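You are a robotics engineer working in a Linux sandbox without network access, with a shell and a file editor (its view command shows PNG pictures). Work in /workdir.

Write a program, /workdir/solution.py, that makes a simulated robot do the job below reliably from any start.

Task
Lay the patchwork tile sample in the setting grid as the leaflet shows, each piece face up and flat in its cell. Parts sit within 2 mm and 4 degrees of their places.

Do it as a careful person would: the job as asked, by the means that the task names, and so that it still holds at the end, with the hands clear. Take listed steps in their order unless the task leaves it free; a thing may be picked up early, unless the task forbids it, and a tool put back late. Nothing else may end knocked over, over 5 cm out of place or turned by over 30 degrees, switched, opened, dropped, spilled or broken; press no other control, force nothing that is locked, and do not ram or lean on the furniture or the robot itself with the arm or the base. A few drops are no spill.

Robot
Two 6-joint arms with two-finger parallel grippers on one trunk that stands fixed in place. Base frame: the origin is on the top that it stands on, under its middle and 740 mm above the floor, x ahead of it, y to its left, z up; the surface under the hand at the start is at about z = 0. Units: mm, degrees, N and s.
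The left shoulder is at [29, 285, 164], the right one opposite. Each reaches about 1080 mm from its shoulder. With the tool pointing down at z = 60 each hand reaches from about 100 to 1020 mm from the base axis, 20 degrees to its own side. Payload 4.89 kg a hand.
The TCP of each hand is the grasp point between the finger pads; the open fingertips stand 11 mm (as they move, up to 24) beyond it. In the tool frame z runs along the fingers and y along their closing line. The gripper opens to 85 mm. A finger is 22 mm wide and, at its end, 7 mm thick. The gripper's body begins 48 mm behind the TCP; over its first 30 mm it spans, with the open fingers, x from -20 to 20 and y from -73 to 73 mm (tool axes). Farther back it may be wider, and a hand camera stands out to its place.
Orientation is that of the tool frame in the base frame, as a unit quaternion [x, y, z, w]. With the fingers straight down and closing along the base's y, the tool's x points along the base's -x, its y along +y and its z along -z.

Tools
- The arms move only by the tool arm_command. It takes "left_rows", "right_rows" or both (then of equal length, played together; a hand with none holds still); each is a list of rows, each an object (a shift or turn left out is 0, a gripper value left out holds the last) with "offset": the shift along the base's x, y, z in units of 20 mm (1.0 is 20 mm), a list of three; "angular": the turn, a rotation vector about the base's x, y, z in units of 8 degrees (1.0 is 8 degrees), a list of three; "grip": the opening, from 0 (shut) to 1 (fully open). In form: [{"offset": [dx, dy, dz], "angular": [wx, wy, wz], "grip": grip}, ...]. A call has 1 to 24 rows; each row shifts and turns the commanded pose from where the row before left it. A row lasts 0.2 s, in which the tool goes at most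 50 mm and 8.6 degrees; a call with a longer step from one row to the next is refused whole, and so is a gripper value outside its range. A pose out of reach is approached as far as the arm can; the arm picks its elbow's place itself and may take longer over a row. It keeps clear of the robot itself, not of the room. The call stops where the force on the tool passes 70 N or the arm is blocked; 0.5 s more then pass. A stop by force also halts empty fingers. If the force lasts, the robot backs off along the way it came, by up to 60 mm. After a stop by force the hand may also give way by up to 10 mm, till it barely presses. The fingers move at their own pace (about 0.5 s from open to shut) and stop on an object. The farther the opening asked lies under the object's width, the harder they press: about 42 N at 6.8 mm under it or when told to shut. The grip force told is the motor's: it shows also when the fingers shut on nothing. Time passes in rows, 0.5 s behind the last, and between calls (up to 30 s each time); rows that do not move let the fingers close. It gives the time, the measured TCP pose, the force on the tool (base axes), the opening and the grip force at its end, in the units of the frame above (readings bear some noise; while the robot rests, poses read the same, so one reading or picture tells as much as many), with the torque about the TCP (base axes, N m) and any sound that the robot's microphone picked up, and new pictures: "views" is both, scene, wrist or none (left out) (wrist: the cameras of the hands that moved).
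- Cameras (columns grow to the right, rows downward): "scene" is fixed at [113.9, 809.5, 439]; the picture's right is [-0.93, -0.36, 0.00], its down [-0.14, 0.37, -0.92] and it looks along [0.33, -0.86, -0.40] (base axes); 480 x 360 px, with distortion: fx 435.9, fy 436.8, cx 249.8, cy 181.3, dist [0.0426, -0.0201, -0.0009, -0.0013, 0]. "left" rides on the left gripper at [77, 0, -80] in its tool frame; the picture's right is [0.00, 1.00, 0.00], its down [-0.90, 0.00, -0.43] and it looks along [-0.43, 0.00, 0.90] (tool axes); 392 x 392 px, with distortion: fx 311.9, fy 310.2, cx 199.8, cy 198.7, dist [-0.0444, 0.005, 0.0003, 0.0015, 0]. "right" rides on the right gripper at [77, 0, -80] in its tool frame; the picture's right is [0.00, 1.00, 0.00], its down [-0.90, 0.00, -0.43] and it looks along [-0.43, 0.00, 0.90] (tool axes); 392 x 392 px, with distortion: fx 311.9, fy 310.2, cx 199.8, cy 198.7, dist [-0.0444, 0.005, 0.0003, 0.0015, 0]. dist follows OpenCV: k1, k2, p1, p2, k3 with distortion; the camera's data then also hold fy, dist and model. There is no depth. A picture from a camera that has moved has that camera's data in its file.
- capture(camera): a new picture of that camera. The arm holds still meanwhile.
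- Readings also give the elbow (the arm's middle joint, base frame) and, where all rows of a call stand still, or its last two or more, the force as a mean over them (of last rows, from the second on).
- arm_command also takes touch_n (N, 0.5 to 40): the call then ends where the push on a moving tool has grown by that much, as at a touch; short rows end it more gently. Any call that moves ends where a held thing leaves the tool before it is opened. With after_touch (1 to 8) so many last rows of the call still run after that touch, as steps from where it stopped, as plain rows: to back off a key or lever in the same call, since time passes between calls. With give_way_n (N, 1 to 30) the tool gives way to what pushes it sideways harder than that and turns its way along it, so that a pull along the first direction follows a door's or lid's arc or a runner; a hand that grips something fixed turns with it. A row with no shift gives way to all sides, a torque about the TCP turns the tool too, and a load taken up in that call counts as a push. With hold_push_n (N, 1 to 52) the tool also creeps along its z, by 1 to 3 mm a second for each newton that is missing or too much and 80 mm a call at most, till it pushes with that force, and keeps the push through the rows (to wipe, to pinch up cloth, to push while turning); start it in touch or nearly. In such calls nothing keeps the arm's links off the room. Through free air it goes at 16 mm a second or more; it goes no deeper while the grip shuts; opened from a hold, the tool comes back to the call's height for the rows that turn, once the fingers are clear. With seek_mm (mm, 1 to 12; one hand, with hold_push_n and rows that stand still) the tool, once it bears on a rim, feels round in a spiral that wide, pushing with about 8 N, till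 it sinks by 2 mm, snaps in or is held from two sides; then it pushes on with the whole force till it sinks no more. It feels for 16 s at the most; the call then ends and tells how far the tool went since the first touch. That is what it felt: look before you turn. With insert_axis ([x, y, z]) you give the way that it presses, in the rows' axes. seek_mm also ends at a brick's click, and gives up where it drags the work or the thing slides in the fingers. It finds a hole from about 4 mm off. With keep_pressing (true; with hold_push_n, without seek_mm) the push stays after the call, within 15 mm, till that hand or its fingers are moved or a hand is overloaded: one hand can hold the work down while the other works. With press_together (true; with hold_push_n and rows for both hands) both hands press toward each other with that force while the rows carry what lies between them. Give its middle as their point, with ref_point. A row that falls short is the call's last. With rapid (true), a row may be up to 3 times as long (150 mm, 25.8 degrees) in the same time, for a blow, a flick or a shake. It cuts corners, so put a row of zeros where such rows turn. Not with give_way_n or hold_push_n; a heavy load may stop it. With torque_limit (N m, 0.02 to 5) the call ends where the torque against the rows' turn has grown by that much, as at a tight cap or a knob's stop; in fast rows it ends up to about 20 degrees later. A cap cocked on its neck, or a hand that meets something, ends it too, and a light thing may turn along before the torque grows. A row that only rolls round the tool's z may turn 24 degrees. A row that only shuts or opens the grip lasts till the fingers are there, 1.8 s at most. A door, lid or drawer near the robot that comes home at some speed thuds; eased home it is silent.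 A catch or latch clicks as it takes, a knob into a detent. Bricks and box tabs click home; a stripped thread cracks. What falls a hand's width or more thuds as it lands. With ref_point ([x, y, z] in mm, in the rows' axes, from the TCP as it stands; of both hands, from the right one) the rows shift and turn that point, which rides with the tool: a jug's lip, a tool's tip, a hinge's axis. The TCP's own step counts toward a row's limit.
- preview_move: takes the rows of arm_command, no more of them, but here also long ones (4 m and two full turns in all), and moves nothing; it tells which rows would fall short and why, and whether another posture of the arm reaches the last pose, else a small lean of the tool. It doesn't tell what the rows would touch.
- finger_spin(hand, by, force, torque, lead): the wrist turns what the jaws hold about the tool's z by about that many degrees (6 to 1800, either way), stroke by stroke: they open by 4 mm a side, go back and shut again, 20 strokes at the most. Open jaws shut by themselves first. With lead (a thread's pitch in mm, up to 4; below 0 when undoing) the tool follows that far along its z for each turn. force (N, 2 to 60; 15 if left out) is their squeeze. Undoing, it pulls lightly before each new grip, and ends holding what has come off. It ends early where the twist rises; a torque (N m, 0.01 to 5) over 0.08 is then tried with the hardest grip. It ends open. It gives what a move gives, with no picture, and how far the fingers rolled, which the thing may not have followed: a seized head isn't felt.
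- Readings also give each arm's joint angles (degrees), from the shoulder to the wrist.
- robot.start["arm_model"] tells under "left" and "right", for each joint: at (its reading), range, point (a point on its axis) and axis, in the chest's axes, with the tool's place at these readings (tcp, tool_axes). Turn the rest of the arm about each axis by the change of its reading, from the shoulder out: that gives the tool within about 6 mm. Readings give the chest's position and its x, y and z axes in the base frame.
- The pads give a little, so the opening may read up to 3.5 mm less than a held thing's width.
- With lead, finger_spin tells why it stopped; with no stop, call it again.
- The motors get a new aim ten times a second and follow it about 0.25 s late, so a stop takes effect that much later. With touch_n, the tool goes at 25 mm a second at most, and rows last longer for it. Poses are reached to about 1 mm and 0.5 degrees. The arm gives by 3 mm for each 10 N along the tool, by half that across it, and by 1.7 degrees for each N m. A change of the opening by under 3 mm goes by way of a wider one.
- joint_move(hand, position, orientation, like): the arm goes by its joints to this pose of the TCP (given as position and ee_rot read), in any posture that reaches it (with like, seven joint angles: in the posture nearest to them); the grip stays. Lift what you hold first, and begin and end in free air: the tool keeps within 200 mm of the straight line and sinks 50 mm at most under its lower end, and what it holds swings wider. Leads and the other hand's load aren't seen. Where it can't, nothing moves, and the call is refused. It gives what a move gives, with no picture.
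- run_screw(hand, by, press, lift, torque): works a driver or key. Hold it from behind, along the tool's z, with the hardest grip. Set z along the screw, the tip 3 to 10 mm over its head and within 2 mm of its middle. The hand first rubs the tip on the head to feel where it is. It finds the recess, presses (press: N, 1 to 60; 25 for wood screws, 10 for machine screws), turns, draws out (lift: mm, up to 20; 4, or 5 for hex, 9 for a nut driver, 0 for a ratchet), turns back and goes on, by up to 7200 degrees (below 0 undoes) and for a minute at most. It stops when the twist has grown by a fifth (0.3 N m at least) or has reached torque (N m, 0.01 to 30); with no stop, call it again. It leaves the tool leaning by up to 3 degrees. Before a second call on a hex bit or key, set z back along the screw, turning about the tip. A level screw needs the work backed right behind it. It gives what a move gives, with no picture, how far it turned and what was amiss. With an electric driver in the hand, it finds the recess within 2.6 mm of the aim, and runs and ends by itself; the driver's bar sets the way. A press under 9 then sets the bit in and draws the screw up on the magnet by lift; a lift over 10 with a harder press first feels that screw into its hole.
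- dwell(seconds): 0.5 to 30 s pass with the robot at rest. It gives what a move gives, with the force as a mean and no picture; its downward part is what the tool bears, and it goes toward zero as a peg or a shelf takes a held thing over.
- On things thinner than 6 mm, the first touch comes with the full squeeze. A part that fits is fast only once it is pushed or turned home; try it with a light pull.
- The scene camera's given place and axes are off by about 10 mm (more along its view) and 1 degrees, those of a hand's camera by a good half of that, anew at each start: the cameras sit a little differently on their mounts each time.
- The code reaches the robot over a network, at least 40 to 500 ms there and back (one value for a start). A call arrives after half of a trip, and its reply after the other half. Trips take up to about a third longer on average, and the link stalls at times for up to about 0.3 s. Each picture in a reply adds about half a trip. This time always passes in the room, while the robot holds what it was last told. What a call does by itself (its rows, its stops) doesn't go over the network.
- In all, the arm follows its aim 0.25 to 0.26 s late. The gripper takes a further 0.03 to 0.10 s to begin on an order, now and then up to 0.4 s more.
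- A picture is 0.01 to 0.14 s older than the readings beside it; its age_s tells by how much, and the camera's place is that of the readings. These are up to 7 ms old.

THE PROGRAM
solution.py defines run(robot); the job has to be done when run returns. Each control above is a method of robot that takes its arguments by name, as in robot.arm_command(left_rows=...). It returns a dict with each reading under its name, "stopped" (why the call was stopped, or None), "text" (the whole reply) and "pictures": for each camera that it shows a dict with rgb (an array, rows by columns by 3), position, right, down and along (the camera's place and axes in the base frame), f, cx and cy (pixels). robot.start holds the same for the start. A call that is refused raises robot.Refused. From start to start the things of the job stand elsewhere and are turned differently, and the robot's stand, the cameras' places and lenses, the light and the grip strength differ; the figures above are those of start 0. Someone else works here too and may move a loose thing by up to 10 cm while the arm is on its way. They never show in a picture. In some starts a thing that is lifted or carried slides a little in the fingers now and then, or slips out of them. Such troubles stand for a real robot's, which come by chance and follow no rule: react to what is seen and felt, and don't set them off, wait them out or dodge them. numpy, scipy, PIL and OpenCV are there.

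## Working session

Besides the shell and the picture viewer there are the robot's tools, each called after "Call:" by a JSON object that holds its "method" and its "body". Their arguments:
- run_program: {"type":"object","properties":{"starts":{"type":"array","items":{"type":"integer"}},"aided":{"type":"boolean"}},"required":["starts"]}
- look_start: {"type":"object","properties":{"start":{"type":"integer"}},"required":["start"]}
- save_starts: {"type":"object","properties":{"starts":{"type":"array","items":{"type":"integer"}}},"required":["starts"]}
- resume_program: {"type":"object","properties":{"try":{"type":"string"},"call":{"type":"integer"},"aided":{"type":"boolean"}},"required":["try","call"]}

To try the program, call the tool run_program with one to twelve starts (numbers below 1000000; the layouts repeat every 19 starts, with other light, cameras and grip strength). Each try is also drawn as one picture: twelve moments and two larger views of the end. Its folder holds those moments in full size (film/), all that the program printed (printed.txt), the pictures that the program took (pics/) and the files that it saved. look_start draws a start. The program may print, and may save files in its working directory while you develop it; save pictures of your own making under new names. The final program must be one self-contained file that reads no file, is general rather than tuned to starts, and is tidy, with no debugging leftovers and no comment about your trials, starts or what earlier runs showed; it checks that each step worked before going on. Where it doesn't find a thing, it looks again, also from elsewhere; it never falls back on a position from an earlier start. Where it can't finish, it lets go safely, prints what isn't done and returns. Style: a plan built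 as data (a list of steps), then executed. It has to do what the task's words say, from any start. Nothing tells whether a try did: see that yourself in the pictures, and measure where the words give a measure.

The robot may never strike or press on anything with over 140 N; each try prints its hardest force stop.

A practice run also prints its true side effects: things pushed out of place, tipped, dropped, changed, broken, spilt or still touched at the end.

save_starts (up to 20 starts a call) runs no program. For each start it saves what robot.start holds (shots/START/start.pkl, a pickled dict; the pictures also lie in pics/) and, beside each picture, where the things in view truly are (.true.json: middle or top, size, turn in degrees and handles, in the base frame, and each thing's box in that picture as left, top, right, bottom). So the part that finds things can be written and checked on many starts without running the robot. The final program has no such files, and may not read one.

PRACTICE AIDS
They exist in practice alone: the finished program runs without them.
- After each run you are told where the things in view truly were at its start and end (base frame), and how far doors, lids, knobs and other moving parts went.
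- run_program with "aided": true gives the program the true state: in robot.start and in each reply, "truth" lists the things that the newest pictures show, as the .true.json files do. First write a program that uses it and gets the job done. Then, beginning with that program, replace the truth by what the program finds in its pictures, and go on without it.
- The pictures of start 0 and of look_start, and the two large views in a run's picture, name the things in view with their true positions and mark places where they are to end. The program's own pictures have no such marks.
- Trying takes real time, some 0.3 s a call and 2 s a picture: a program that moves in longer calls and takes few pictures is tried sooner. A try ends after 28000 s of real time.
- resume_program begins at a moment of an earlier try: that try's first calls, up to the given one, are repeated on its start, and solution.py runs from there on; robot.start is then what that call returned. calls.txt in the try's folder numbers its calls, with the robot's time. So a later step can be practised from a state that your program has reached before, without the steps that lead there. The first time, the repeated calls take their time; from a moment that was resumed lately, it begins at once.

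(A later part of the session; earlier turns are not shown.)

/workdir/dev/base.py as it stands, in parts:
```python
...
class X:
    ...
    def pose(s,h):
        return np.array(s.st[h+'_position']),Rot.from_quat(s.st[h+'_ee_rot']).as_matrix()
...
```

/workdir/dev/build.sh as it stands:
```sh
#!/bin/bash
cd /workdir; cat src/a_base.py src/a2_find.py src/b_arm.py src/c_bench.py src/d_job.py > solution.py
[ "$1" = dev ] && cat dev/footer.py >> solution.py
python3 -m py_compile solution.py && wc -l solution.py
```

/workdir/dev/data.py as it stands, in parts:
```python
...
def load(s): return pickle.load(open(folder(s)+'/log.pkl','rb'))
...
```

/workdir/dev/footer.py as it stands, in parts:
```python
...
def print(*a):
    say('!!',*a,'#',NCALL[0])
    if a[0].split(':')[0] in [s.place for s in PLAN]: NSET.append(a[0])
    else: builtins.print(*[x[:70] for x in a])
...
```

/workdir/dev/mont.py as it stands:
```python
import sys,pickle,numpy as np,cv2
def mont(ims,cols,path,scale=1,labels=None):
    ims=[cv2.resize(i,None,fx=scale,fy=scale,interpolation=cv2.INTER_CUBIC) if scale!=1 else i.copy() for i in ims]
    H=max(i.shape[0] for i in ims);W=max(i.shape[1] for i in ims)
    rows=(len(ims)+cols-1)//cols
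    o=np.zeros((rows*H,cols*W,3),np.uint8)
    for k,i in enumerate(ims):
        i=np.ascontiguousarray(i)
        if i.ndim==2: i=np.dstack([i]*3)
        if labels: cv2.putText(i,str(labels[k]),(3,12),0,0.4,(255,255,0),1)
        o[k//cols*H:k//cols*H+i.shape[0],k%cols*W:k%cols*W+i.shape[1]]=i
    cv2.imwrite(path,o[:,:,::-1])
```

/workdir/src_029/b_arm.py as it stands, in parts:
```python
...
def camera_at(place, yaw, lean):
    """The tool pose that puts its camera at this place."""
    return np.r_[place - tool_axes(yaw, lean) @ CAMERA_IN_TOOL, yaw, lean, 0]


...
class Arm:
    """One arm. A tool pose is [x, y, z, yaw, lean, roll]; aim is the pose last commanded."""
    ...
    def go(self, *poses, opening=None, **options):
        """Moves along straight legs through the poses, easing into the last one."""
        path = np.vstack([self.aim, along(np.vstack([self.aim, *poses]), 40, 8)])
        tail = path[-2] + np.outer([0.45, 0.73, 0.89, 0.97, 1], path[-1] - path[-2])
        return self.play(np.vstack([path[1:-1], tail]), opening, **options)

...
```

Call:
{"method": "run_program", "body": {"starts": [38,39,40,41,42,43,44,45,46,47,48,49]}}

```text
start 38: the program ran to its end; ended at 1056 s after 613 calls; force stops 0; side effects: none; picture: runs/031_start38/film.png
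truly, at the start (base frame, mm): star tile middle [350.0, 285.0, 13.0], turned -92.0 degrees; flower tile middle [148.0, 196.0, 7.0], turned -132.0 degrees; diamond tile middle [431.0, 247.0, 13.0], turned 49.0 degrees; diamond tile middle [350.0, 203.0, 13.0], turned -92.0 degrees; scroll tile middle [265.0, 307.0, 13.0], turned -151.0 degrees; wheel tile middle [268.0, 203.0, 13.0], turned -88.0 degrees; flower tile middle [172.0, 84.0, 7.0], turned -153.0 degrees; wheel tile middle [621.0, 331.0, 7.0], turned -84.0 degrees; star tile middle [350.0, 367.0, 13.0], turned -88.0 degrees; border strip middle [382.0, -199.0, 13.0], turned -90.0 degrees; border strip middle [382.0, -256.0, 13.0], turned -90.0 degrees; corner piece middle [393.0, -431.0, 7.0], turned 175.0 degrees; border strip middle [382.0, -313.0, 13.0], turned -90.0 degrees; corner piece middle [156.0, -109.0, 7.0], turned -1.0 degrees; border strip middle [382.0, -370.0, 13.0], turned -90.0 degrees; corner piece middle [143.0, -189.0, 7.0], turned -25.0 degrees
truly, at the end (base frame, mm): star tile middle [404.0, 49.0, 25.0], turned -90.0 degrees; flower tile middle [296.0, 49.0, 25.0], turned -90.0 degrees; diamond tile middle [350.0, 49.0, 25.0], turned 90.0 degrees; diamond tile middle [404.0, -59.0, 25.0], turned -90.0 degrees; scroll tile middle [350.0, -5.0, 25.0], turned -179.0 degrees; wheel tile middle [350.0, -59.0, 25.0], turned -89.0 degrees; flower tile middle [404.0, -5.0, 25.0], turned -90.0 degrees; wheel tile middle [296.0, -5.0, 25.0], turned -90.0 degrees; star tile middle [296.0, -59.0, 25.0], turned 180.0 degrees; border strip middle [445.0, -5.0, 25.0], turned 0.0 degrees; corner piece middle [255.0, 90.0, 25.0], turned 0.0 degrees; border strip middle [350.0, 90.0, 25.0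], turned -90.0 degrees; corner piece middle [445.0, -100.0, 25.0], turned 180.0 degrees; border strip middle [350.0, -100.0, 25.0], turned -90.0 degrees; corner piece middle [445.0, 90.0, 25.0], turned -90.0 degrees; border strip middle [255.0, -5.0, 25.0], turned 0.0 degrees
middle row, left: the diamond piece is not where it was
far right corner: the fingers do not get down beside the corner piece
All pieces are laid.

start 39: the program ran to its end; ended at 770 s after 550 calls; force stops 0; side effects: none; picture: runs/031_start39/film.png
truly, at the start (base frame, mm): star tile middle [167.0, 77.0, 7.0], turned 32.0 degrees; flower tile middle [256.0, 325.0, 13.0], turned -85.0 degrees; diamond tile middle [627.0, 353.0, 7.0], turned -13.0 degrees; diamond tile middle [662.0, 458.0, 7.0], turned 154.0 degrees; scroll tile middle [264.0, 418.0, 13.0], turned -17.0 degrees; wheel tile middle [164.0, 301.0, 7.0], turned -91.0 degrees; flower tile middle [149.0, 223.0, 7.0], turned -142.0 degrees; wheel tile middle [412.0, 417.0, 13.0], turned 10.0 degrees; star tile middle [342.0, 270.0, 13.0], turned -37.0 degrees; border strip middle [382.0, -149.0, 13.0], turned -90.0 degrees; corner piece middle [171.0, -143.0, 7.0], turned 154.0 degrees; border strip middle [382.0, -206.0, 13.0], turned -90.0 degrees; corner piece middle [113.0, -200.0, 7.0], turned 174.0 degrees; border strip middle [382.0, -263.0, 13.0], turned -90.0 degrees; corner piece middle [268.0, -330.0, 13.0], turned -105.0 degrees; border strip middle [382.0, -320.0, 13.0], turned -90.0 degrees
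truly, at the end (base frame, mm): star tile middle [404.0, 99.0, 25.0], turned 0.0 degrees; flower tile middle [296.0, 99.0, 25.0], turned -90.0 degrees; diamond tile middle [404.0, -9.0, 25.0], turned 90.0 degrees; diamond tile middle [349.0, 99.0, 25.0], turned -180.0 degrees; scroll tile middle [350.0, 46.0, 25.0], turned 0.0 degrees; wheel tile middle [350.0, -8.0, 25.0], turned 0.0 degrees; flower tile middle [404.0, 45.0, 25.0], turned -90.0 degrees; wheel tile middle [296.0, 45.0, 25.0], turned 0.0 degrees; star tile middle [296.0, -8.0, 25.0], turned -90.0 degrees; border strip middle [445.0, 45.0, 25.0], turned 0.0 degrees; corner piece middle [445.0, 141.0, 25.0], turned 90.0 degrees; border strip middle [350.0, 140.0, 25.0], turned -90.0 degrees; corner piece middle [445.0, -50.0, 25.0], turned 91.0 degrees; border strip middle [350.0, -50.0, 25.0], turned -90.0 degrees; corner piece middle [255.0, 140.0, 25.0], turned 1.0 degrees; border strip middle [255.0, 45.0, 25.0], turned 0.0 degrees
All pieces are laid.

start 40: the program ran to its end; ended at 1074 s after 651 calls; force stops 0; side effects: none; picture: runs/031_start40/film.png
truly, at the start (base frame, mm): star tile middle [350.0, 335.0, 13.0], turned -92.0 degrees; flower tile middle [386.0, 255.0, 13.0], turned -17.0 degrees; diamond tile middle [189.0, 444.0, 12.0], turned -7.0 degrees; diamond tile middle [155.0, 255.0, 7.0], turned 122.0 degrees; scroll tile middle [578.0, 433.0, 7.0], turned 158.0 degrees; wheel tile middle [167.0, 109.0, 7.0], turned 106.0 degrees; flower tile middle [269.0, 407.0, 13.0], turned -77.0 degrees; wheel tile middle [432.0, 335.0, 13.0], turned -90.0 degrees; star tile middle [362.0, 434.0, 13.0], turned 103.0 degrees; border strip middle [382.0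, -149.0, 13.0], turned -90.0 degrees; border strip middle [369.0, -377.0, 7.0], turned -93.0 degrees; corner piece middle [166.0, -225.0, 7.0], turned -69.0 degrees; border strip middle [382.0, -263.0, 13.0], turned -90.0 degrees; corner piece middle [133.0, -277.0, 7.0], turned -53.0 degrees; border strip middle [382.0, -320.0, 13.0], turned -90.0 degrees; corner piece middle [302.0, -201.0, 13.0], turned -94.0 degrees
truly, at the end (base frame, mm): star tile middle [404.0, 99.0, 25.0], turned -89.0 degrees; flower tile middle [404.0, 45.0, 25.0], turned 0.0 degrees; diamond tile middle [350.0, 99.0, 25.0], turned 0.0 degrees; diamond tile middle [404.0, -9.0, 25.0], turned 90.0 degrees; scroll tile middle [350.0, 45.0, 25.0], turned 180.0 degrees; wheel tile middle [350.0, -9.0, 25.0], turned 180.0 degrees; flower tile middle [296.0, 99.0, 25.0], turned -90.0 degrees; wheel tile middle [296.0, 45.0, 25.0], turned -90.0 degrees; star tile middle [296.0, -9.0, 25.0], turned 90.0 degrees; border strip middle [445.0, 45.0, 25.0], turned 0.0 degrees; corner piece middle [445.0, 140.0, 25.0], turned 90.0 degrees; corner piece middle [445.0, -50.0, 25.0], turned -90.0 degrees; border strip middle [350.0, 140.0, 25.0], turned -90.0 degrees; border strip middle [350.0, -50.0, 25.0], turned -90.0 degrees; fingertip towel middle [454.0, 579.0, 19.0]; blue pyjama top middle [324.0, -500.0, 29.0]
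far right corner: the corner piece slipped from the fingers
near right corner: the corner piece slipped from the fingers
All pieces are laid.

start 41: the program ran to its end; ended at 1590 s after 807 calls; force stops 0; side effects: none; picture: runs/031_start41/film.png
truly, at the start (base frame, mm): star tile middle [140.0, 286.0, 7.0], turned -2.0 degrees; flower tile middle [348.0, 139.0, 13.0], turned -105.0 degrees; diamond tile middle [268.0, 317.0, 13.0], turned -88.0 degrees; diamond tile middle [352.0, 230.0, 13.0], turned -118.0 degrees; scroll tile middle [280.0, 242.0, 13.0], turned 92.0 degrees; wheel tile middle [268.0, 153.0, 13.0], turned -88.0 degrees; flower tile middle [174.0, 87.0, 7.0], turned -49.0 degrees; wheel tile middle [589.0, 236.0, 7.0], turned -122.0 degrees; star tile middle [374.0, 339.0, 15.0], turned -97.0 degrees; border strip middle [378.0, -249.0, 13.0], turned -87.0 degrees; corner piece middle [251.0, -387.0, 13.0], turned 116.0 degrees; border strip middle [381.0, -306.0, 13.0], turned -87.0 degrees; corner piece middle [266.0, -244.0, 13.0], turned -133.0 degrees; border strip middle [384.0, -363.0, 13.0], turned -87.0 degrees; border strip middle [387.0, -420.0, 13.0], turned -87.0 degrees; corner piece middle [249.0, -444.0, 13.0], turned -30.0 degrees
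truly, at the end (base frame, mm): star tile middle [404.0, -1.0, 25.0], turned 90.0 degrees; flower tile middle [296.0, -1.0, 25.0], turned -89.0 degrees; diamond tile middle [350.0, -1.0, 25.0], turned -90.0 degrees; diamond tile middle [404.0, -109.0, 25.0], turned -90.0 degrees; scroll tile middle [350.0, -55.0, 25.0], turned 90.0 degrees; wheel tile middle [350.0, -109.0, 25.0], turned -179.0 degrees; flower tile middle [404.0, -55.0, 25.0], turned -1.0 degrees; wheel tile middle [296.0, -55.0, 25.0], turned -90.0 degrees; star tile middle [296.0, -109.0, 25.0], turned -180.0 degrees; border strip middle [445.0, -55.0, 25.0], turned 0.0 degrees; corner piece middle [255.0, 40.0, 25.0], turned -90.0 degrees; border strip middle [350.0, 40.0, 25.0], turned -90.0 degrees; corner piece middle [445.0, 40.0, 25.0], turned 180.0 degrees; border strip middle [350.0, -150.0, 25.0], turned -90.0 degrees; corner piece middle [445.0, -150.0, 25.0], turned -90.0 degrees; border strip middle [255.0, -55.0, 25.0], turned 0.0 degrees
far row, left: the star piece slipped from the fingers
near left corner: the corner piece slipped from the fingers
All pieces are laid.

start 42: the program ran to its end; ended at 882 s after 542 calls; force stops 0; side effects: none; picture: runs/031_start42/film.png
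truly, at the start (base frame, mm): star tile middle [350.0, 335.0, 13.0], turned -92.0 degrees; flower tile middle [643.0, 420.0, 7.0], turned -96.0 degrees; diamond tile middle [270.0, 394.0, 13.0], turned 11.0 degrees; diamond tile middle [444.0, 257.0, 13.0], turned -130.0 degrees; scroll tile middle [432.0, 417.0, 13.0], turned -90.0 degrees; wheel tile middle [280.0, 326.0, 13.0], turned -3.0 degrees; flower tile middle [143.0, 281.0, 7.0], turned 58.0 degrees; wheel tile middle [360.0, 246.0, 13.0], turned -160.0 degrees; star tile middle [350.0, 417.0, 13.0], turned -88.0 degrees; border strip middle [392.0, -201.0, 13.0], turned -89.0 degrees; corner piece middle [348.0, -381.0, 7.0], turned -108.0 degrees; border strip middle [313.0, -245.0, 13.0], turned -91.0 degrees; corner piece middle [186.0, -6.0, 7.0], turned 60.0 degrees; border strip middle [393.0, -315.0, 13.0], turned -89.0 degrees; corner piece middle [380.0, -148.0, 13.0], turned -11.0 degrees; tile leaflet middle [651.0, 44.0, 133.0], turned -89.0 degrees
truly, at the end (base frame, mm): star tile middle [404.0, 99.0, 25.0], turned -90.0 degrees; flower tile middle [296.0, 99.0, 25.0], turned -90.0 degrees; diamond tile middle [350.0, 99.0, 25.0], turned 0.0 degrees; diamond tile middle [404.0, -9.0, 25.0], turned -90.0 degrees; scroll tile middle [350.0, 45.0, 25.0], turned -90.0 degrees; wheel tile middle [296.0, 45.0, 25.0], turned 0.0 degrees; flower tile middle [404.0, 45.0, 25.0], turned 90.0 degrees; wheel tile middle [351.0, -9.0, 25.0], turned -180.0 degrees; star tile middle [296.0, -9.0, 25.0], turned -180.0 degrees; border strip middle [350.0, -50.0, 25.0], turned -90.0 degrees; corner piece middle [255.0, 140.0, 25.0], turned 90.0 degrees; border strip middle [445.0, 45.0, 25.0],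 turned 0.0 degrees; corner piece middle [255.0, -50.0, 25.0], turned 1.0 degrees; border strip middle [350.0, 140.0, 25.0], turned -90.0 degrees; corner piece middle [445.0, 140.0, 25.0], turned 0.0 degrees; border strip middle [255.0, 45.0, 25.0], turned 0.0 degrees
All pieces are laid.

start 43: the program ran to its end; ended at 927 s after 654 calls; force stops 0; side effects: none; picture: runs/031_start43/film.png
truly, at the start (base frame, mm): star tile middle [259.0, 242.0, 13.0], turned -52.0 degrees; flower tile middle [432.0, 253.0, 13.0], turned -90.0 degrees; diamond tile middle [269.0, 352.0, 13.0], turned -164.0 degrees; diamond tile middle [157.0, 323.0, 7.0], turned 86.0 degrees; scroll tile middle [633.0, 449.0, 7.0], turned 152.0 degrees; wheel tile middle [146.0, 239.0, 7.0], turned 176.0 degrees; flower tile middle [555.0, 338.0, 7.0], turned -64.0 degrees; wheel tile middle [361.0, 288.0, 13.0], turned 61.0 degrees; star tile middle [447.0, 414.0, 13.0], turned 161.0 degrees; border strip middle [390.0, -143.0, 13.0], turned -93.0 degrees; corner piece middle [430.0, -189.0, 13.0], turned 127.0 degrees; border strip middle [178.0, -206.0, 7.0], turned 16.0 degrees; corner piece middle [292.0, -189.0, 13.0], turned -74.0 degrees; border strip middle [385.0, -257.0, 13.0], turned -93.0 degrees; corner piece middle [337.0, -192.0, 13.0], turned 20.0 degrees; border strip middle [382.0, -314.0, 13.0], turned -93.0 degrees
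truly, at the end (base frame, mm): star tile middle [404.0, 99.0, 25.0], turned 0.0 degrees; flower tile middle [404.0, 45.0, 25.0], turned -90.0 degrees; diamond tile middle [350.0, 99.0, 25.0], turned -180.0 degrees; diamond tile middle [404.0, -9.0, 25.0], turned 90.0 degrees; scroll tile middle [350.0, 45.0, 25.0], turned -180.0 degrees; wheel tile middle [350.0, -9.0, 25.0], turned 180.0 degrees; flower tile middle [296.0, 99.0, 25.0], turned -90.0 degrees; wheel tile middle [296.0, 45.0, 25.0], turned 90.0 degrees; star tile middle [296.0, -9.0, 25.0], turned 90.0 degrees; border strip middle [445.0, 45.0, 25.0], turned 0.0 degrees; corner piece middle [255.0, 140.0, 25.0], turned -179.0 degrees; border strip middle [350.0, 140.0, 25.0], turned -90.0 degrees; corner piece middle [445.0, 140.0, 25.0], turned -90.0 degrees; border strip middle [350.0, -50.0, 25.0], turned -90.0 degrees; corner piece middle [445.0, -50.0, 25.0], turned 0.0 degrees; border strip middle [255.0, 45.0, 25.0], turned 0.0 degrees
All pieces are laid.

start 44: the program ran to its end; ended at 793 s after 572 calls; force stops 0; side effects: none; picture: runs/031_start44/film.png
truly, at the start (base frame, mm): star tile middle [429.0, 416.0, 13.0], turned -29.0 degrees; flower tile middle [432.0, 253.0, 13.0], turned -90.0 degrees; diamond tile middle [267.0, 357.0, 13.0], turned 150.0 degrees; diamond tile middle [162.0, 104.0, 7.0], turned 13.0 degrees; scroll tile middle [594.0, 372.0, 7.0], turned 136.0 degrees; wheel tile middle [323.0, 260.0, 13.0], turned 126.0 degrees; wheel tile middle [432.0, 335.0, 13.0], turned -90.0 degrees; star tile middle [350.0, 417.0, 13.0], turned -88.0 degrees; border strip middle [386.0, -154.0, 13.0], turned -90.0 degrees; corner piece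 middle [184.0, -112.0, 7.0], turned -131.0 degrees; border strip middle [386.0, -211.0, 13.0], turned -90.0 degrees; corner piece middle [103.0, -287.0, 7.0], turned -52.0 degrees; border strip middle [386.0, -268.0, 13.0], turned -90.0 degrees; corner piece middle [363.0, -381.0, 7.0], turned -118.0 degrees; border strip middle [386.0, -325.0, 13.0], turned -90.0 degrees; corner piece middle [255.0, -247.0, 13.0], turned 166.0 degrees
truly, at the end (base frame, mm): star tile middle [404.0, 99.0, 25.0], turned -90.0 degrees; flower tile middle [404.0, 45.0, 25.0], turned -90.0 degrees; diamond tile middle [350.0, 99.0, 25.0], turned -180.0 degrees; diamond tile middle [404.0, -9.0, 25.0], turned 90.0 degrees; scroll tile middle [350.0, 45.0, 25.0], turned 90.0 degrees; wheel tile middle [350.0, -9.0, 25.0], turned 90.0 degrees; flower tile middle [296.0, 99.0, 25.0], turned 90.0 degrees; wheel tile middle [296.0, 45.0, 25.0], turned -90.0 degrees; star tile middle [296.0, -9.0, 25.0], turned -180.0 degrees; border strip middle [445.0, 45.0, 25.0], turned 0.0 degrees; corner piece middle [255.0, -50.0, 25.0], turned 180.0 degrees; border strip middle [350.0, 140.0, 25.0], turned -90.0 degrees; corner piece middle [445.0, -50.0, 25.0], turned -90.0 degrees; border strip middle [350.0, -50.0, 25.0], turned -90.0 degrees; corner piece middle [255.0, 140.0, 25.0], turned -90.0 degrees; border strip middle [255.0, 45.0, 25.0], turned 0.0 degrees
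All pieces are laid.

start 45: the program ran to its end; ended at 876 s after 602 calls; force stops 0; side effects: none; picture: runs/031_start45/film.png
truly, at the start (base frame, mm): flower tile middle [364.0, 65.0, 13.0], turned 99.0 degrees; diamond tile middle [445.0, 43.0, 13.0], turned 105.0 degrees; diamond tile middle [285.0, 38.0, 13.0], turned 177.0 degrees; scroll tile middle [432.0, 217.0, 13.0], turned -90.0 degrees; wheel tile middle [514.0, 189.0, 7.0], turned -86.0 degrees; flower tile middle [283.0, 115.0, 13.0], turned 153.0 degrees; wheel tile middle [432.0, 135.0, 13.0], turned -90.0 degrees; star tile middle [350.0, 217.0, 13.0], turned -88.0 degrees; border strip middle [382.0, -349.0, 13.0], turned -90.0 degrees; corner piece middle [169.0, -170.0, 7.0], turned 85.0 degrees; border strip middle [382.0, -406.0, 13.0], turned -90.0 degrees; corner piece middle [198.0, -390.0, 7.0], turned -89.0 degrees; border strip middle [382.0, -463.0, 13.0], turned -90.0 degrees; corner piece middle [266.0, -429.0, 13.0], turned -9.0 degrees; border strip middle [382.0, -520.0, 13.0], turned -90.0 degrees; corner piece middle [179.0, -493.0, 7.0], turned -22.0 degrees
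truly, at the end (base frame, mm): star tile middle [404.0, -101.0, 25.0], turned 0.0 degrees; flower tile middle [404.0, -155.0, 25.0], turned -1.0 degrees; diamond tile middle [350.0, -100.0, 25.0], turned 90.0 degrees; diamond tile middle [404.0, -209.0, 25.0], turned 90.0 degrees; scroll tile middle [350.0, -155.0, 25.0], turned -180.0 degrees; wheel tile middle [296.0, -155.0, 25.0], turned 180.0 degrees; flower tile middle [296.0, -101.0, 25.0], turned 89.0 degrees; wheel tile middle [350.0, -209.0, 25.0], turned 180.0 degrees; star tile middle [296.0, -209.0, 25.0], turned 180.0 degrees; border strip middle [445.0, -155.0, 25.0], turned 0.0 degrees; corner piece middle [445.0, -60.0, 25.0], turned 90.0 degrees; border strip middle [350.0, -60.0, 25.0], turned -90.0 degrees; corner piece middle [445.0, -250.0, 25.0], turned -90.0 degrees; border strip middle [350.0, -250.0, 25.0], turned -90.0 degrees; corner piece middle [255.0, -60.0, 25.0], turned 0.0 degrees; border strip middle [255.0, -155.0, 25.0], turned 0.0 degrees
far row, middle: the flower piece is not where it was
All pieces are laid.

start 46: the program ran to its end; ended at 902 s after 595 calls; force stops 0; side effects: none; picture: runs/031_start46/film.png
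truly, at the start (base frame, mm): star tile middle [346.0, 207.0, 13.0], turned -89.0 degrees; flower tile middle [576.0, 216.0, 7.0], turned -2.0 degrees; diamond tile middle [433.0, 240.0, 13.0], turned -58.0 degrees; diamond tile middle [437.0, 155.0, 13.0], turned -101.0 degrees; scroll tile middle [372.0, 329.0, 13.0], turned -67.0 degrees; wheel tile middle [145.0, 169.0, 7.0], turned 143.0 degrees; flower tile middle [256.0, 292.0, 13.0], turned -2.0 degrees; wheel tile middle [261.0, 142.0, 13.0], turned -165.0 degrees; star tile middle [149.0, 255.0, 7.0], turned -60.0 degrees; border strip middle [382.0, -249.0, 13.0], turned -90.0 degrees; corner piece middle [170.0, -214.0, 7.0], turned -100.0 degrees; border strip middle [382.0, -306.0, 13.0], turned -90.0 degrees; corner piece middle [268.0, -290.0, 13.0], turned -47.0 degrees; border strip middle [382.0, -363.0, 13.0], turned -90.0 degrees; corner piece middle [183.0, -81.0, 7.0], turned 163.0 degrees; border strip middle [382.0, -420.0, 13.0], turned -90.0 degrees
truly, at the end (base frame, mm): star tile middle [404.0, -1.0, 25.0], turned -89.0 degrees; flower tile middle [404.0, -55.0, 25.0], turned 0.0 degrees; diamond tile middle [350.0, -1.0, 25.0], turned -90.0 degrees; diamond tile middle [404.0, -109.0, 25.0], turned -90.0 degrees; scroll tile middle [350.0, -55.0, 25.0], turned -89.0 degrees; wheel tile middle [296.0, -55.0, 25.0], turned 91.0 degrees; flower tile middle [296.0, -1.0, 25.0], turned -90.0 degrees; wheel tile middle [350.0, -109.0, 25.0], turned -180.0 degrees; star tile middle [296.0, -109.0, 25.0], turned -90.0 degrees; border strip middle [445.0, -55.0, 25.0], turned 0.0 degrees; corner piece middle [445.0, -150.0, 25.0], turned -90.0 degrees; border strip middle [350.0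, 40.0, 25.0], turned -90.0 degrees; corner piece middle [255.0, 40.0, 25.0], turned 90.0 degrees; border strip middle [350.0, -150.0, 25.0], turned -90.0 degrees; corner piece middle [445.0, 40.0, 25.0], turned 90.0 degrees; border strip middle [255.0, -55.0, 25.0], turned 0.0 degrees
All pieces are laid.

start 47: the program ran to its end; ended at 1020 s after 745 calls; force stops 0; side effects: none; picture: runs/031_start47/film.png
truly, at the start (base frame, mm): star tile middle [300.0, 335.0, 13.0], turned -92.0 degrees; flower tile middle [397.0, 356.0, 13.0], turned 161.0 degrees; diamond tile middle [300.0, 253.0, 13.0], turned -92.0 degrees; scroll tile middle [590.0, 414.0, 7.0], turned -154.0 degrees; wheel tile middle [218.0, 253.0, 13.0], turned -88.0 degrees; flower tile middle [224.0, 363.0, 13.0], turned -87.0 degrees; wheel tile middle [594.0, 285.0, 7.0], turned 96.0 degrees; star tile middle [300.0, 417.0, 13.0], turned -88.0 degrees; border strip middle [332.0, -150.0, 13.0], turned -90.0 degrees; corner piece middle [97.0, -315.0, 7.0], turned -73.0 degrees; border strip middle [332.0, -207.0, 13.0], turned -90.0 degrees; corner piece middle [102.0, -234.0, 7.0], turned 70.0 degrees; border strip middle [294.0, -265.0, 13.0], turned 84.0 degrees; corner piece middle [159.0, -374.0, 7.0], turned 148.0 degrees; border strip middle [332.0, -321.0, 13.0], turned -90.0 degrees; corner piece middle [210.0, -385.0, 7.0], turned 102.0 degrees
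truly, at the end (base frame, mm): star tile middle [354.0, 99.0, 25.0], turned -90.0 degrees; flower tile middle [354.0, 45.0, 25.0], turned -180.0 degrees; diamond tile middle [300.0, 99.0, 25.0], turned 90.0 degrees; diamond tile middle [354.0, -9.0, 25.0], turned -90.0 degrees; scroll tile middle [300.0, 45.0, 25.0], turned -180.0 degrees; wheel tile middle [300.0, -9.0, 25.0], turned -90.0 degrees; flower tile middle [246.0, 99.0, 25.0], turned -90.0 degrees; wheel tile middle [246.0, 45.0, 25.0], turned 90.0 degrees; star tile middle [246.0, -9.0, 25.0], turned 180.0 degrees; border strip middle [395.0, 45.0, 25.0], turned 0.0 degrees; corner piece middle [205.0, -50.0, 25.0], turned -1.0 degrees; border strip middle [300.0, 140.0, 25.0], turned -90.0 degrees; corner piece middle [395.0, 140.0, 25.0], turned 90.0 degrees; border strip middle [300.0, -50.0, 25.0], turned 90.0 degrees; corner piece middle [395.0, -50.0, 25.0], turned 90.0 degrees; border strip middle [205.0, 45.0, 25.0], turned 0.0 degrees
far right corner: the fingers do not get down beside the corner piece
All pieces are laid.

start 48: the program ran to its end; ended at 1073 s after 679 calls; force stops 0; side effects: none; picture: runs/031_start48/film.png
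truly, at the start (base frame, mm): star tile middle [161.0, 86.0, 7.0], turned -170.0 degrees; flower tile middle [623.0, 112.0, 7.0], turned -126.0 degrees; diamond tile middle [268.0, 217.0, 13.0], turned -88.0 degrees; diamond tile middle [366.0, 123.0, 13.0], turned 13.0 degrees; scroll tile middle [447.0, 200.0, 13.0], turned -113.0 degrees; wheel tile middle [152.0, 6.0, 7.0], turned -65.0 degrees; flower tile middle [351.0, 207.0, 13.0], turned 66.0 degrees; wheel tile middle [260.0, 45.0, 13.0], turned 42.0 degrees; star tile middle [142.0, 190.0, 7.0], turned -106.0 degrees; border strip middle [386.0, -340.0, 13.0], turned -90.0 degrees; corner piece middle [187.0, -465.0, 7.0], turned -123.0 degrees; border strip middle [376.0, -412.0, 13.0], turned 89.0 degrees; corner piece middle [167.0, -358.0, 7.0], turned 23.0 degrees; border strip middle [385.0, -454.0, 13.0], turned -90.0 degrees; corner piece middle [243.0, -340.0, 13.0], turned 37.0 degrees; border strip middle [385.0, -511.0, 13.0], turned -90.0 degrees
truly, at the end (base frame, mm): star tile middle [404.0, -100.0, 25.0], turned -90.0 degrees; flower tile middle [404.0, -155.0, 25.0], turned -90.0 degrees; diamond tile middle [350.0, -101.0, 25.0], turned -180.0 degrees; diamond tile middle [404.0, -209.0, 25.0], turned -90.0 degrees; scroll tile middle [350.0, -155.0, 25.0], turned -180.0 degrees; wheel tile middle [296.0, -155.0, 25.0], turned -90.0 degrees; flower tile middle [297.0, -101.0, 25.0], turned 0.0 degrees; wheel tile middle [350.0, -209.0, 25.0], turned 0.0 degrees; star tile middle [296.0, -209.0, 25.0], turned -180.0 degrees; border strip middle [445.0, -155.0, 25.0], turned 0.0 degrees; corner piece middle [255.0, -60.0, 25.0], turned -179.0 degrees; border strip middle [350.0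, -60.0, 25.0], turned 90.0 degrees; border strip middle [350.0, -250.0, 25.0], turned -90.0 degrees; corner piece middle [445.0, -60.0, 25.0], turned 0.0 degrees; border strip middle [255.0, -155.0, 25.0], turned 0.0 degrees; corner piece middle [255.0, -250.0, 25.0], turned -90.0 degrees
middle row, right: the wheel piece is not where it was
near row, middle: the wheel piece slipped from the fingers
All pieces are laid.

start 49: the program ran to its end; ended at 1141 s after 743 calls; force stops 0; side effects: none; picture: runs/031_start49/film.png
truly, at the start (base frame, mm): star tile middle [364.0, 538.0, 13.0], turned -91.0 degrees; flower tile middle [165.0, 370.0, 7.0], turned -10.0 degrees; diamond tile middle [268.0, 517.0, 13.0], turned -88.0 degrees; diamond tile middle [445.0, 494.0, 13.0], turned 101.0 degrees; scroll tile middle [605.0, 394.0, 7.0], turned -97.0 degrees; wheel tile middle [166.0, 513.0, 7.0], turned 48.0 degrees; flower tile middle [178.0, 230.0, 7.0], turned 73.0 degrees; wheel tile middle [533.0, 421.0, 7.0], turned 2.0 degrees; star tile middle [280.0, 365.0, 13.0], turned -89.0 degrees; border strip middle [386.0, -53.0, 13.0], turned -87.0 degrees; corner piece middle [197.0, 99.0, 7.0], turned 83.0 degrees; border strip middle [389.0, -109.0, 13.0], turned -87.0 degrees; corner piece middle [182.0, -223.0, 7.0], turned -70.0 degrees; border strip middle [392.0, -166.0, 13.0], turned -87.0 degrees; corner piece middle [260.0, -109.0, 13.0], turned -27.0 degrees; border strip middle [395.0, -223.0, 13.0], turned -87.0 degrees
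truly, at the end (base frame, mm): star tile middle [296.0, 91.0, 25.0], turned 180.0 degrees; flower tile middle [296.0, 199.0, 25.0], turned 0.0 degrees; diamond tile middle [350.0, 199.0, 25.0], turned -180.0 degrees; diamond tile middle [404.0, 91.0, 25.0], turned 90.0 degrees; scroll tile middle [350.0, 145.0, 25.0], turned -90.0 degrees; wheel tile middle [296.0, 145.0, 25.0], turned 0.0 degrees; flower tile middle [404.0, 145.0, 25.0], turned 90.0 degrees; wheel tile middle [350.0, 91.0, 25.0], turned -90.0 degrees; star tile middle [404.0, 199.0, 25.0], turned -90.0 degrees; border strip middle [445.0, 145.0, 25.0], turned 180.0 degrees; corner piece middle [445.0, 240.0, 25.0], turned 90.0 degrees; border strip middle [350.0, 240.0, 25.0], turned -90.0 degrees; corner piece middle [255.0, 50.0, 25.0], turned 0.0 degrees; border strip middle [350.0, 50.0, 25.0], turned -90.0 degrees; corner piece middle [255.0, 240.0, 25.0], turned 1.0 degrees; border strip middle [255.0, 145.0, 25.0], turned 0.0 degrees
centre: the scroll piece is not where it was
near border: the strip piece slipped from the fingers
far left corner: the corner piece slipped from the fingers
near left corner: the right arm stopped short (None)
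All pieces are laid.
```

```bash
cd /workdir && cp -r src src_031 && cat dev/ends.py && python3 dev/ends.py runs/031_start{38,39,40,41,42,43} && cp tmp/a.png tmp/e1.png && python3 dev/ends.py runs/031_start{44,45,46,47,48,49} && cp tmp/a.png tmp/e2.png; ls runs/031_start40/pics | tail -12; ls runs/031_start40/film
```

```text
import sys,glob;sys.path.insert(0,'dev')
import cv2,numpy as np
from mont import mont
ims=[];lab=[]
for r in sys.argv[1:]:
    fs=sorted(f for f in glob.glob(f'runs/{r}/pics/*.png') if 'scene' not in f)
    fs.sort(key=lambda f:int(f.split('/')[-1].split('_')[0]))
    ims.append(cv2.imread(fs[-5])[...,::-1]); lab.append(r)
mont(ims,3,'tmp/a.png',labels=lab)
683_right.json
683_right.png
691_right.json
691_right.png
694_right.json
694_right.png
697_right.json
697_right.png
700_right.json
700_right.png
703_right.json
703_right.png
00_0s.png
01_41s.png
02_79s.png
03_108s.png
04_184s.png
05_258s.png
06_361s.png
07_496s.png
08_687s.png
09_806s.png
10_943s.png
11_1074s.pngTraceback (most recent call last):
  File "/workdir/dev/ends.py", line 8, in <module>
    ims.append(cv2.imread(fs[-5])[...,::-1]); lab.append(r)
                          ~~^^^^
IndexError: list index out of range
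```

```bash
cd /workdir && python3 dev/ends.py 031_start{38,39,40,41,42,43} && cp tmp/a.png tmp/e1.png && python3 dev/ends.py 031_start{44,45,46,47,48,49} && cp tmp/a.png tmp/e2.png
```

```text
(no output)
```

View /workdir/tmp/e1.png

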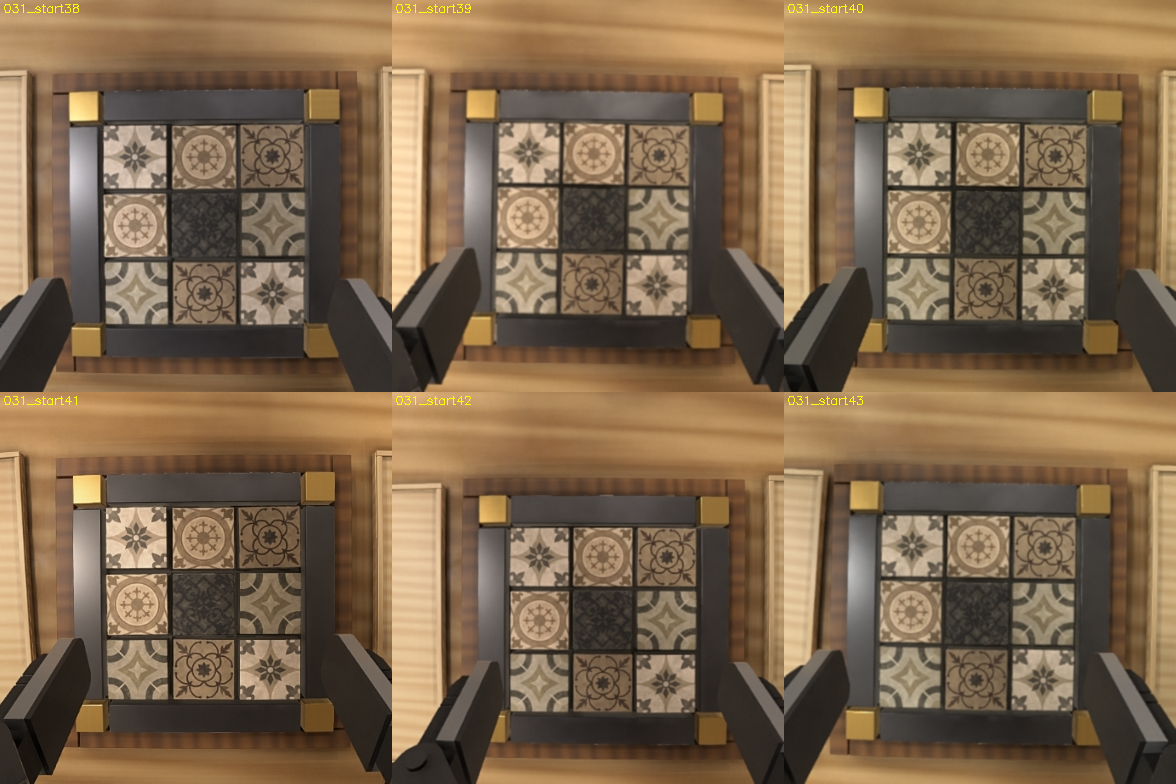

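View /workdir/tmp/e2.png

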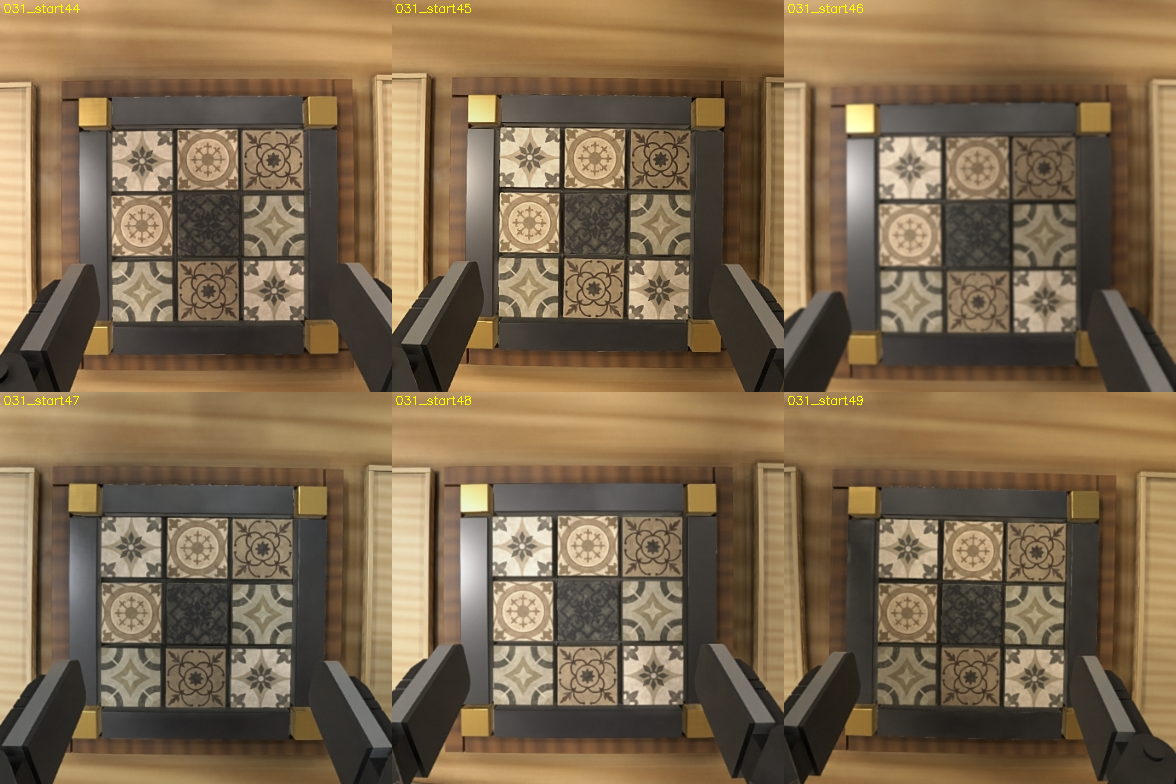

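```bash
cd /workdir && for s in 40 41 49; do tail -3 runs/031_start$s/calls.txt; done; python3 - <<'E'
import json,glob
f=glob.glob('shots/*/pics/*true.json')[:1]
print(f); print(json.load(open(f[0]))[:2] if f else '')
E
cat > dev/probe_tilt.py <<'E'


def run(robot):
    robot.start.setdefault('arm_model', {'left': {'point': [[60, 420, 0]]}, 'right': {'point': [[60, -420, 0]]}})
    arm = Arm(robot, 'right')
    arm.go(np.r_[arm.pose[:2], 275, 0, 0, 0], opening=85)
    truth = robot.capture(camera='scene')['truth']
    tiles = [t['centre'] for t in truth if 'scroll' in t['name']]
    seen = {}
    centre = np.array(tiles[0][:2]) if tiles else np.array([350, 45])
    for dx, dy in ((-60, -70), (40, -70), (40, 70), (-60, 70)):
        arm.go(camera_at(np.r_[centre + (dx, dy), 215], 0, 15))
        for t in robot.capture(camera='right')['truth']:
            if 'centre' in t and abs(t['centre'][2] - 25) < 3:
                seen[tuple(np.round(t['centre'][:2]).astype(int).tolist())] = (t['name'][:6], t.get('yaw'), t.get('tilt', 0))
    arm.go(arm.rest)
    print(len(seen), 'pieces', [(k, *v) for k, v in sorted(seen.items()) if v[0] in ('corner', 'border') or v[2] > 1])
E
cat src/a_base.py src/a2_find.py src/b_arm.py dev/probe_tilt.py > solution.py
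```

```text
649 1067.9 s capture
650 1069.4 s preview_move
651 1073.8 s arm_command
805 1584.2 s capture
806 1585.8 s preview_move
807 1590.0 s arm_command
741 1135.2 s capture
742 1136.5 s preview_move
743 1141.3 s arm_command
['shots/3/pics/000_scene.true.json']Traceback (most recent call last):
  File "<stdin>", line 3, in <module>
KeyError: slice(None, 2, None)
```

Call:
{"method": "resume_program", "body": {"try": "031_start40", "call": 651, "aided": true}}

```text
start 40: the program ran to its end; ended at 1095 s after 11 calls; force stops 0; side effects: none; picture: runs/032_start40/film.png
truly, at the start (base frame, mm): star tile middle [350.0, 335.0, 13.0], turned -92.0 degrees; flower tile middle [386.0, 255.0, 13.0], turned -17.0 degrees; diamond tile middle [189.0, 444.0, 12.0], turned -7.0 degrees; diamond tile middle [155.0, 255.0, 7.0], turned 122.0 degrees; scroll tile middle [578.0, 433.0, 7.0], turned 158.0 degrees; wheel tile middle [167.0, 109.0, 7.0], turned 106.0 degrees; flower tile middle [269.0, 407.0, 13.0], turned -77.0 degrees; wheel tile middle [432.0, 335.0, 13.0], turned -90.0 degrees; star tile middle [362.0, 434.0, 13.0], turned 103.0 degrees; border strip middle [382.0, -149.0, 13.0], turned -90.0 degrees; border strip middle [369.0, -377.0, 7.0], turned -93.0 degrees; corner piece middle [166.0, -225.0, 7.0], turned -69.0 degrees; border strip middle [382.0, -263.0, 13.0], turned -90.0 degrees; corner piece middle [133.0, -277.0, 7.0], turned -53.0 degrees; border strip middle [382.0, -320.0, 13.0], turned -90.0 degrees; corner piece middle [302.0, -201.0, 13.0], turned -94.0 degrees
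truly, at the end (base frame, mm): star tile middle [404.0, 99.0, 25.0], turned -89.0 degrees; flower tile middle [404.0, 45.0, 25.0], turned 0.0 degrees; diamond tile middle [350.0, 99.0, 25.0], turned 0.0 degrees; diamond tile middle [404.0, -9.0, 25.0], turned 90.0 degrees; scroll tile middle [350.0, 45.0, 25.0], turned 180.0 degrees; wheel tile middle [350.0, -9.0, 25.0], turned 180.0 degrees; border strip middle [445.0, 45.0, 25.0], turned 0.0 degrees; corner piece middle [445.0, 140.0, 25.0], turned 90.0 degrees; corner piece middle [445.0, -50.0, 25.0], turned -90.0 degrees; border strip middle [350.0, 140.0, 25.0], turned -90.0 degrees; border strip middle [350.0, -50.0, 25.0], turned -90.0 degrees; fingertip towel middle [454.0, 579.0, 19.0]; blue pyjama top middle [324.0, -500.0, 29.0]; tile board middle [350.0, 335.0, 5.0], turned -90.0 degrees; border board middle [350.0, -235.0, 5.0], turned -90.0 degrees
17 pieces [((255, -50), 'corner', -90.0, 0), ((255, 45), 'border', 0.0, 0), ((255, 140), 'corner', 0.0, 0), ((350, -50), 'border', -90.0, 0), ((350, 140), 'border', -90.0, 0), ((445, -50), 'corner', -90.0, 0), ((445, 45), 'border', 0.0, 0), ((445, 140), 'corner', 90.0, 0)]
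```

```bash
cd /workdir && wc -l solution.py && tail -5 solution.py && ls runs | tail -4 && diff -r src src_031 && echo src same as 031; grep -l "TILT" runs/*/trace.txt | head -3; grep -h -o "TILT [0-9.]*" runs/0{27,28,29,30}*/trace.txt | sort | uniq -c | sort -rn | head -5
```

```text
846 solution.py
        for t in robot.capture(camera='right')['truth']:
            if 'centre' in t and abs(t['centre'][2] - 25) < 3:
                seen[tuple(np.round(t['centre'][:2]).astype(int).tolist())] = (t['name'][:6], t.get('yaw'), t.get('tilt', 0))
    arm.go(arm.rest)
    print(len(seen), 'pieces', [(k, *v) for k, v in sorted(seen.items()) if v[0] in ('corner', 'border') or v[2] > 1])
031_start47
031_start48
031_start49
032_start40
src same as 031
runs/017_start1/trace.txt
runs/017_start12/trace.txt
runs/017_start2/trace.txt
     95 TILT 90
     75 TILT 180
     17 TILT 47
     16 TILT 46
     14 TILT 3
```

Call:
{"method": "resume_program", "body": {"try": "031_start41", "call": 807, "aided": true}}

```text
start 41: the program ran to its end; ended at 1612 s after 11 calls; force stops 0; side effects: none; picture: runs/033_start41/film.png
truly, at the start (base frame, mm): star tile middle [140.0, 286.0, 7.0], turned -2.0 degrees; flower tile middle [348.0, 139.0, 13.0], turned -105.0 degrees; diamond tile middle [268.0, 317.0, 13.0], turned -88.0 degrees; diamond tile middle [352.0, 230.0, 13.0], turned -118.0 degrees; scroll tile middle [280.0, 242.0, 13.0], turned 92.0 degrees; wheel tile middle [268.0, 153.0, 13.0], turned -88.0 degrees; flower tile middle [174.0, 87.0, 7.0], turned -49.0 degrees; wheel tile middle [589.0, 236.0, 7.0], turned -122.0 degrees; star tile middle [374.0, 339.0, 15.0], turned -97.0 degrees; border strip middle [378.0, -249.0, 13.0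], turned -87.0 degrees; corner piece middle [251.0, -387.0, 13.0], turned 116.0 degrees; border strip middle [381.0, -306.0, 13.0], turned -87.0 degrees; corner piece middle [266.0, -244.0, 13.0], turned -133.0 degrees; border strip middle [384.0, -363.0, 13.0], turned -87.0 degrees; border strip middle [387.0, -420.0, 13.0], turned -87.0 degrees; corner piece middle [249.0, -444.0, 13.0], turned -30.0 degrees
truly, at the end (base frame, mm): star tile middle [404.0, -1.0, 25.0], turned 90.0 degrees; flower tile middle [296.0, -1.0, 25.0], turned -89.0 degrees; diamond tile middle [350.0, -1.0, 25.0], turned -90.0 degrees; diamond tile middle [404.0, -109.0, 25.0], turned -90.0 degrees; scroll tile middle [350.0, -55.0, 25.0], turned 90.0 degrees; wheel tile middle [350.0, -109.0, 25.0], turned -179.0 degrees; flower tile middle [404.0, -55.0, 25.0], turned -1.0 degrees; wheel tile middle [296.0, -55.0, 25.0], turned -90.0 degrees; star tile middle [296.0, -109.0, 25.0], turned -180.0 degrees; border strip middle [445.0, -55.0, 25.0], turned 0.0 degrees; corner piece middle [255.0, 40.0, 25.0], turned -90.0 degrees; border strip middle [350.0, 40.0, 25.0], turned -90.0 degrees; corner piece middle [445.0, 40.0, 25.0], turned 180.0 degrees; border strip middle [350.0, -150.0, 25.0], turned -90.0 degrees; corner piece middle [445.0, -150.0, 25.0], turned -90.0 degrees; border strip middle [255.0, -55.0, 25.0], turned 0.0 degrees
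16 pieces [((255, -55), 'border', 0.0, 0), ((255, 40), 'corner', -90.0, 0), ((350, -150), 'border', -90.0, 0), ((350, 40), 'border', -90.0, 0), ((445, -150), 'corner', -90.0, 0), ((445, -55), 'border', 0.0, 0), ((445, 40), 'corner', 180.0, 0)]
```

Call:
{"method": "resume_program", "body": {"try": "031_start49", "call": 743, "aided": true}}

```text
start 49: the program ran to its end; ended at 1161 s after 11 calls; force stops 0; side effects: none; picture: runs/034_start49/film.png
truly, at the start (base frame, mm): star tile middle [364.0, 538.0, 13.0], turned -91.0 degrees; flower tile middle [165.0, 370.0, 7.0], turned -10.0 degrees; diamond tile middle [268.0, 517.0, 13.0], turned -88.0 degrees; diamond tile middle [445.0, 494.0, 13.0], turned 101.0 degrees; scroll tile middle [605.0, 394.0, 7.0], turned -97.0 degrees; wheel tile middle [166.0, 513.0, 7.0], turned 48.0 degrees; flower tile middle [178.0, 230.0, 7.0], turned 73.0 degrees; wheel tile middle [533.0, 421.0, 7.0], turned 2.0 degrees; star tile middle [280.0, 365.0, 13.0], turned -89.0 degrees; border strip middle [386.0, -53.0, 13.0], turned -87.0 degrees; corner piece middle [197.0, 99.0, 7.0], turned 83.0 degrees; border strip middle [389.0, -109.0, 13.0], turned -87.0 degrees; corner piece middle [182.0, -223.0, 7.0], turned -70.0 degrees; border strip middle [392.0, -166.0, 13.0], turned -87.0 degrees; corner piece middle [260.0, -109.0, 13.0], turned -27.0 degrees; border strip middle [395.0, -223.0, 13.0], turned -87.0 degrees
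truly, at the end (base frame, mm): star tile middle [296.0, 91.0, 25.0], turned 180.0 degrees; flower tile middle [296.0, 199.0, 25.0], turned 0.0 degrees; diamond tile middle [350.0, 199.0, 25.0], turned -180.0 degrees; diamond tile middle [404.0, 91.0, 25.0], turned 90.0 degrees; scroll tile middle [350.0, 145.0, 25.0], turned -90.0 degrees; wheel tile middle [296.0, 145.0, 25.0], turned 0.0 degrees; flower tile middle [404.0, 145.0, 25.0], turned 90.0 degrees; wheel tile middle [350.0, 91.0, 25.0], turned -90.0 degrees; star tile middle [404.0, 199.0, 25.0], turned -90.0 degrees; border strip middle [445.0, 145.0, 25.0], turned 180.0 degrees; corner piece middle [445.0, 240.0, 25.0], turned 90.0 degrees; border strip middle [350.0, 240.0, 25.0], turned -90.0 degrees; corner piece middle [255.0, 50.0, 25.0], turned 0.0 degrees; border strip middle [350.0, 50.0, 25.0], turned -90.0 degrees; corner piece middle [255.0, 240.0, 25.0], turned 1.0 degrees; border strip middle [255.0, 145.0, 25.0], turned 0.0 degrees
16 pieces [((255, 50), 'corner', 0.0, 0), ((255, 145), 'border', 0.0, 0), ((255, 240), 'corner', 1.0, 0), ((350, 50), 'border', -90.0, 0), ((350, 240), 'border', -90.0, 0), ((445, 145), 'border', 180.0, 0), ((445, 240), 'corner', 90.0, 0)]
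```

```bash
cd /workdir && dev/build.sh && cmp solution.py runs/031_start49/solution.py && echo "solution.py = run 031 version"
```

```text
1780 solution.py
solution.py = run 031 version
```

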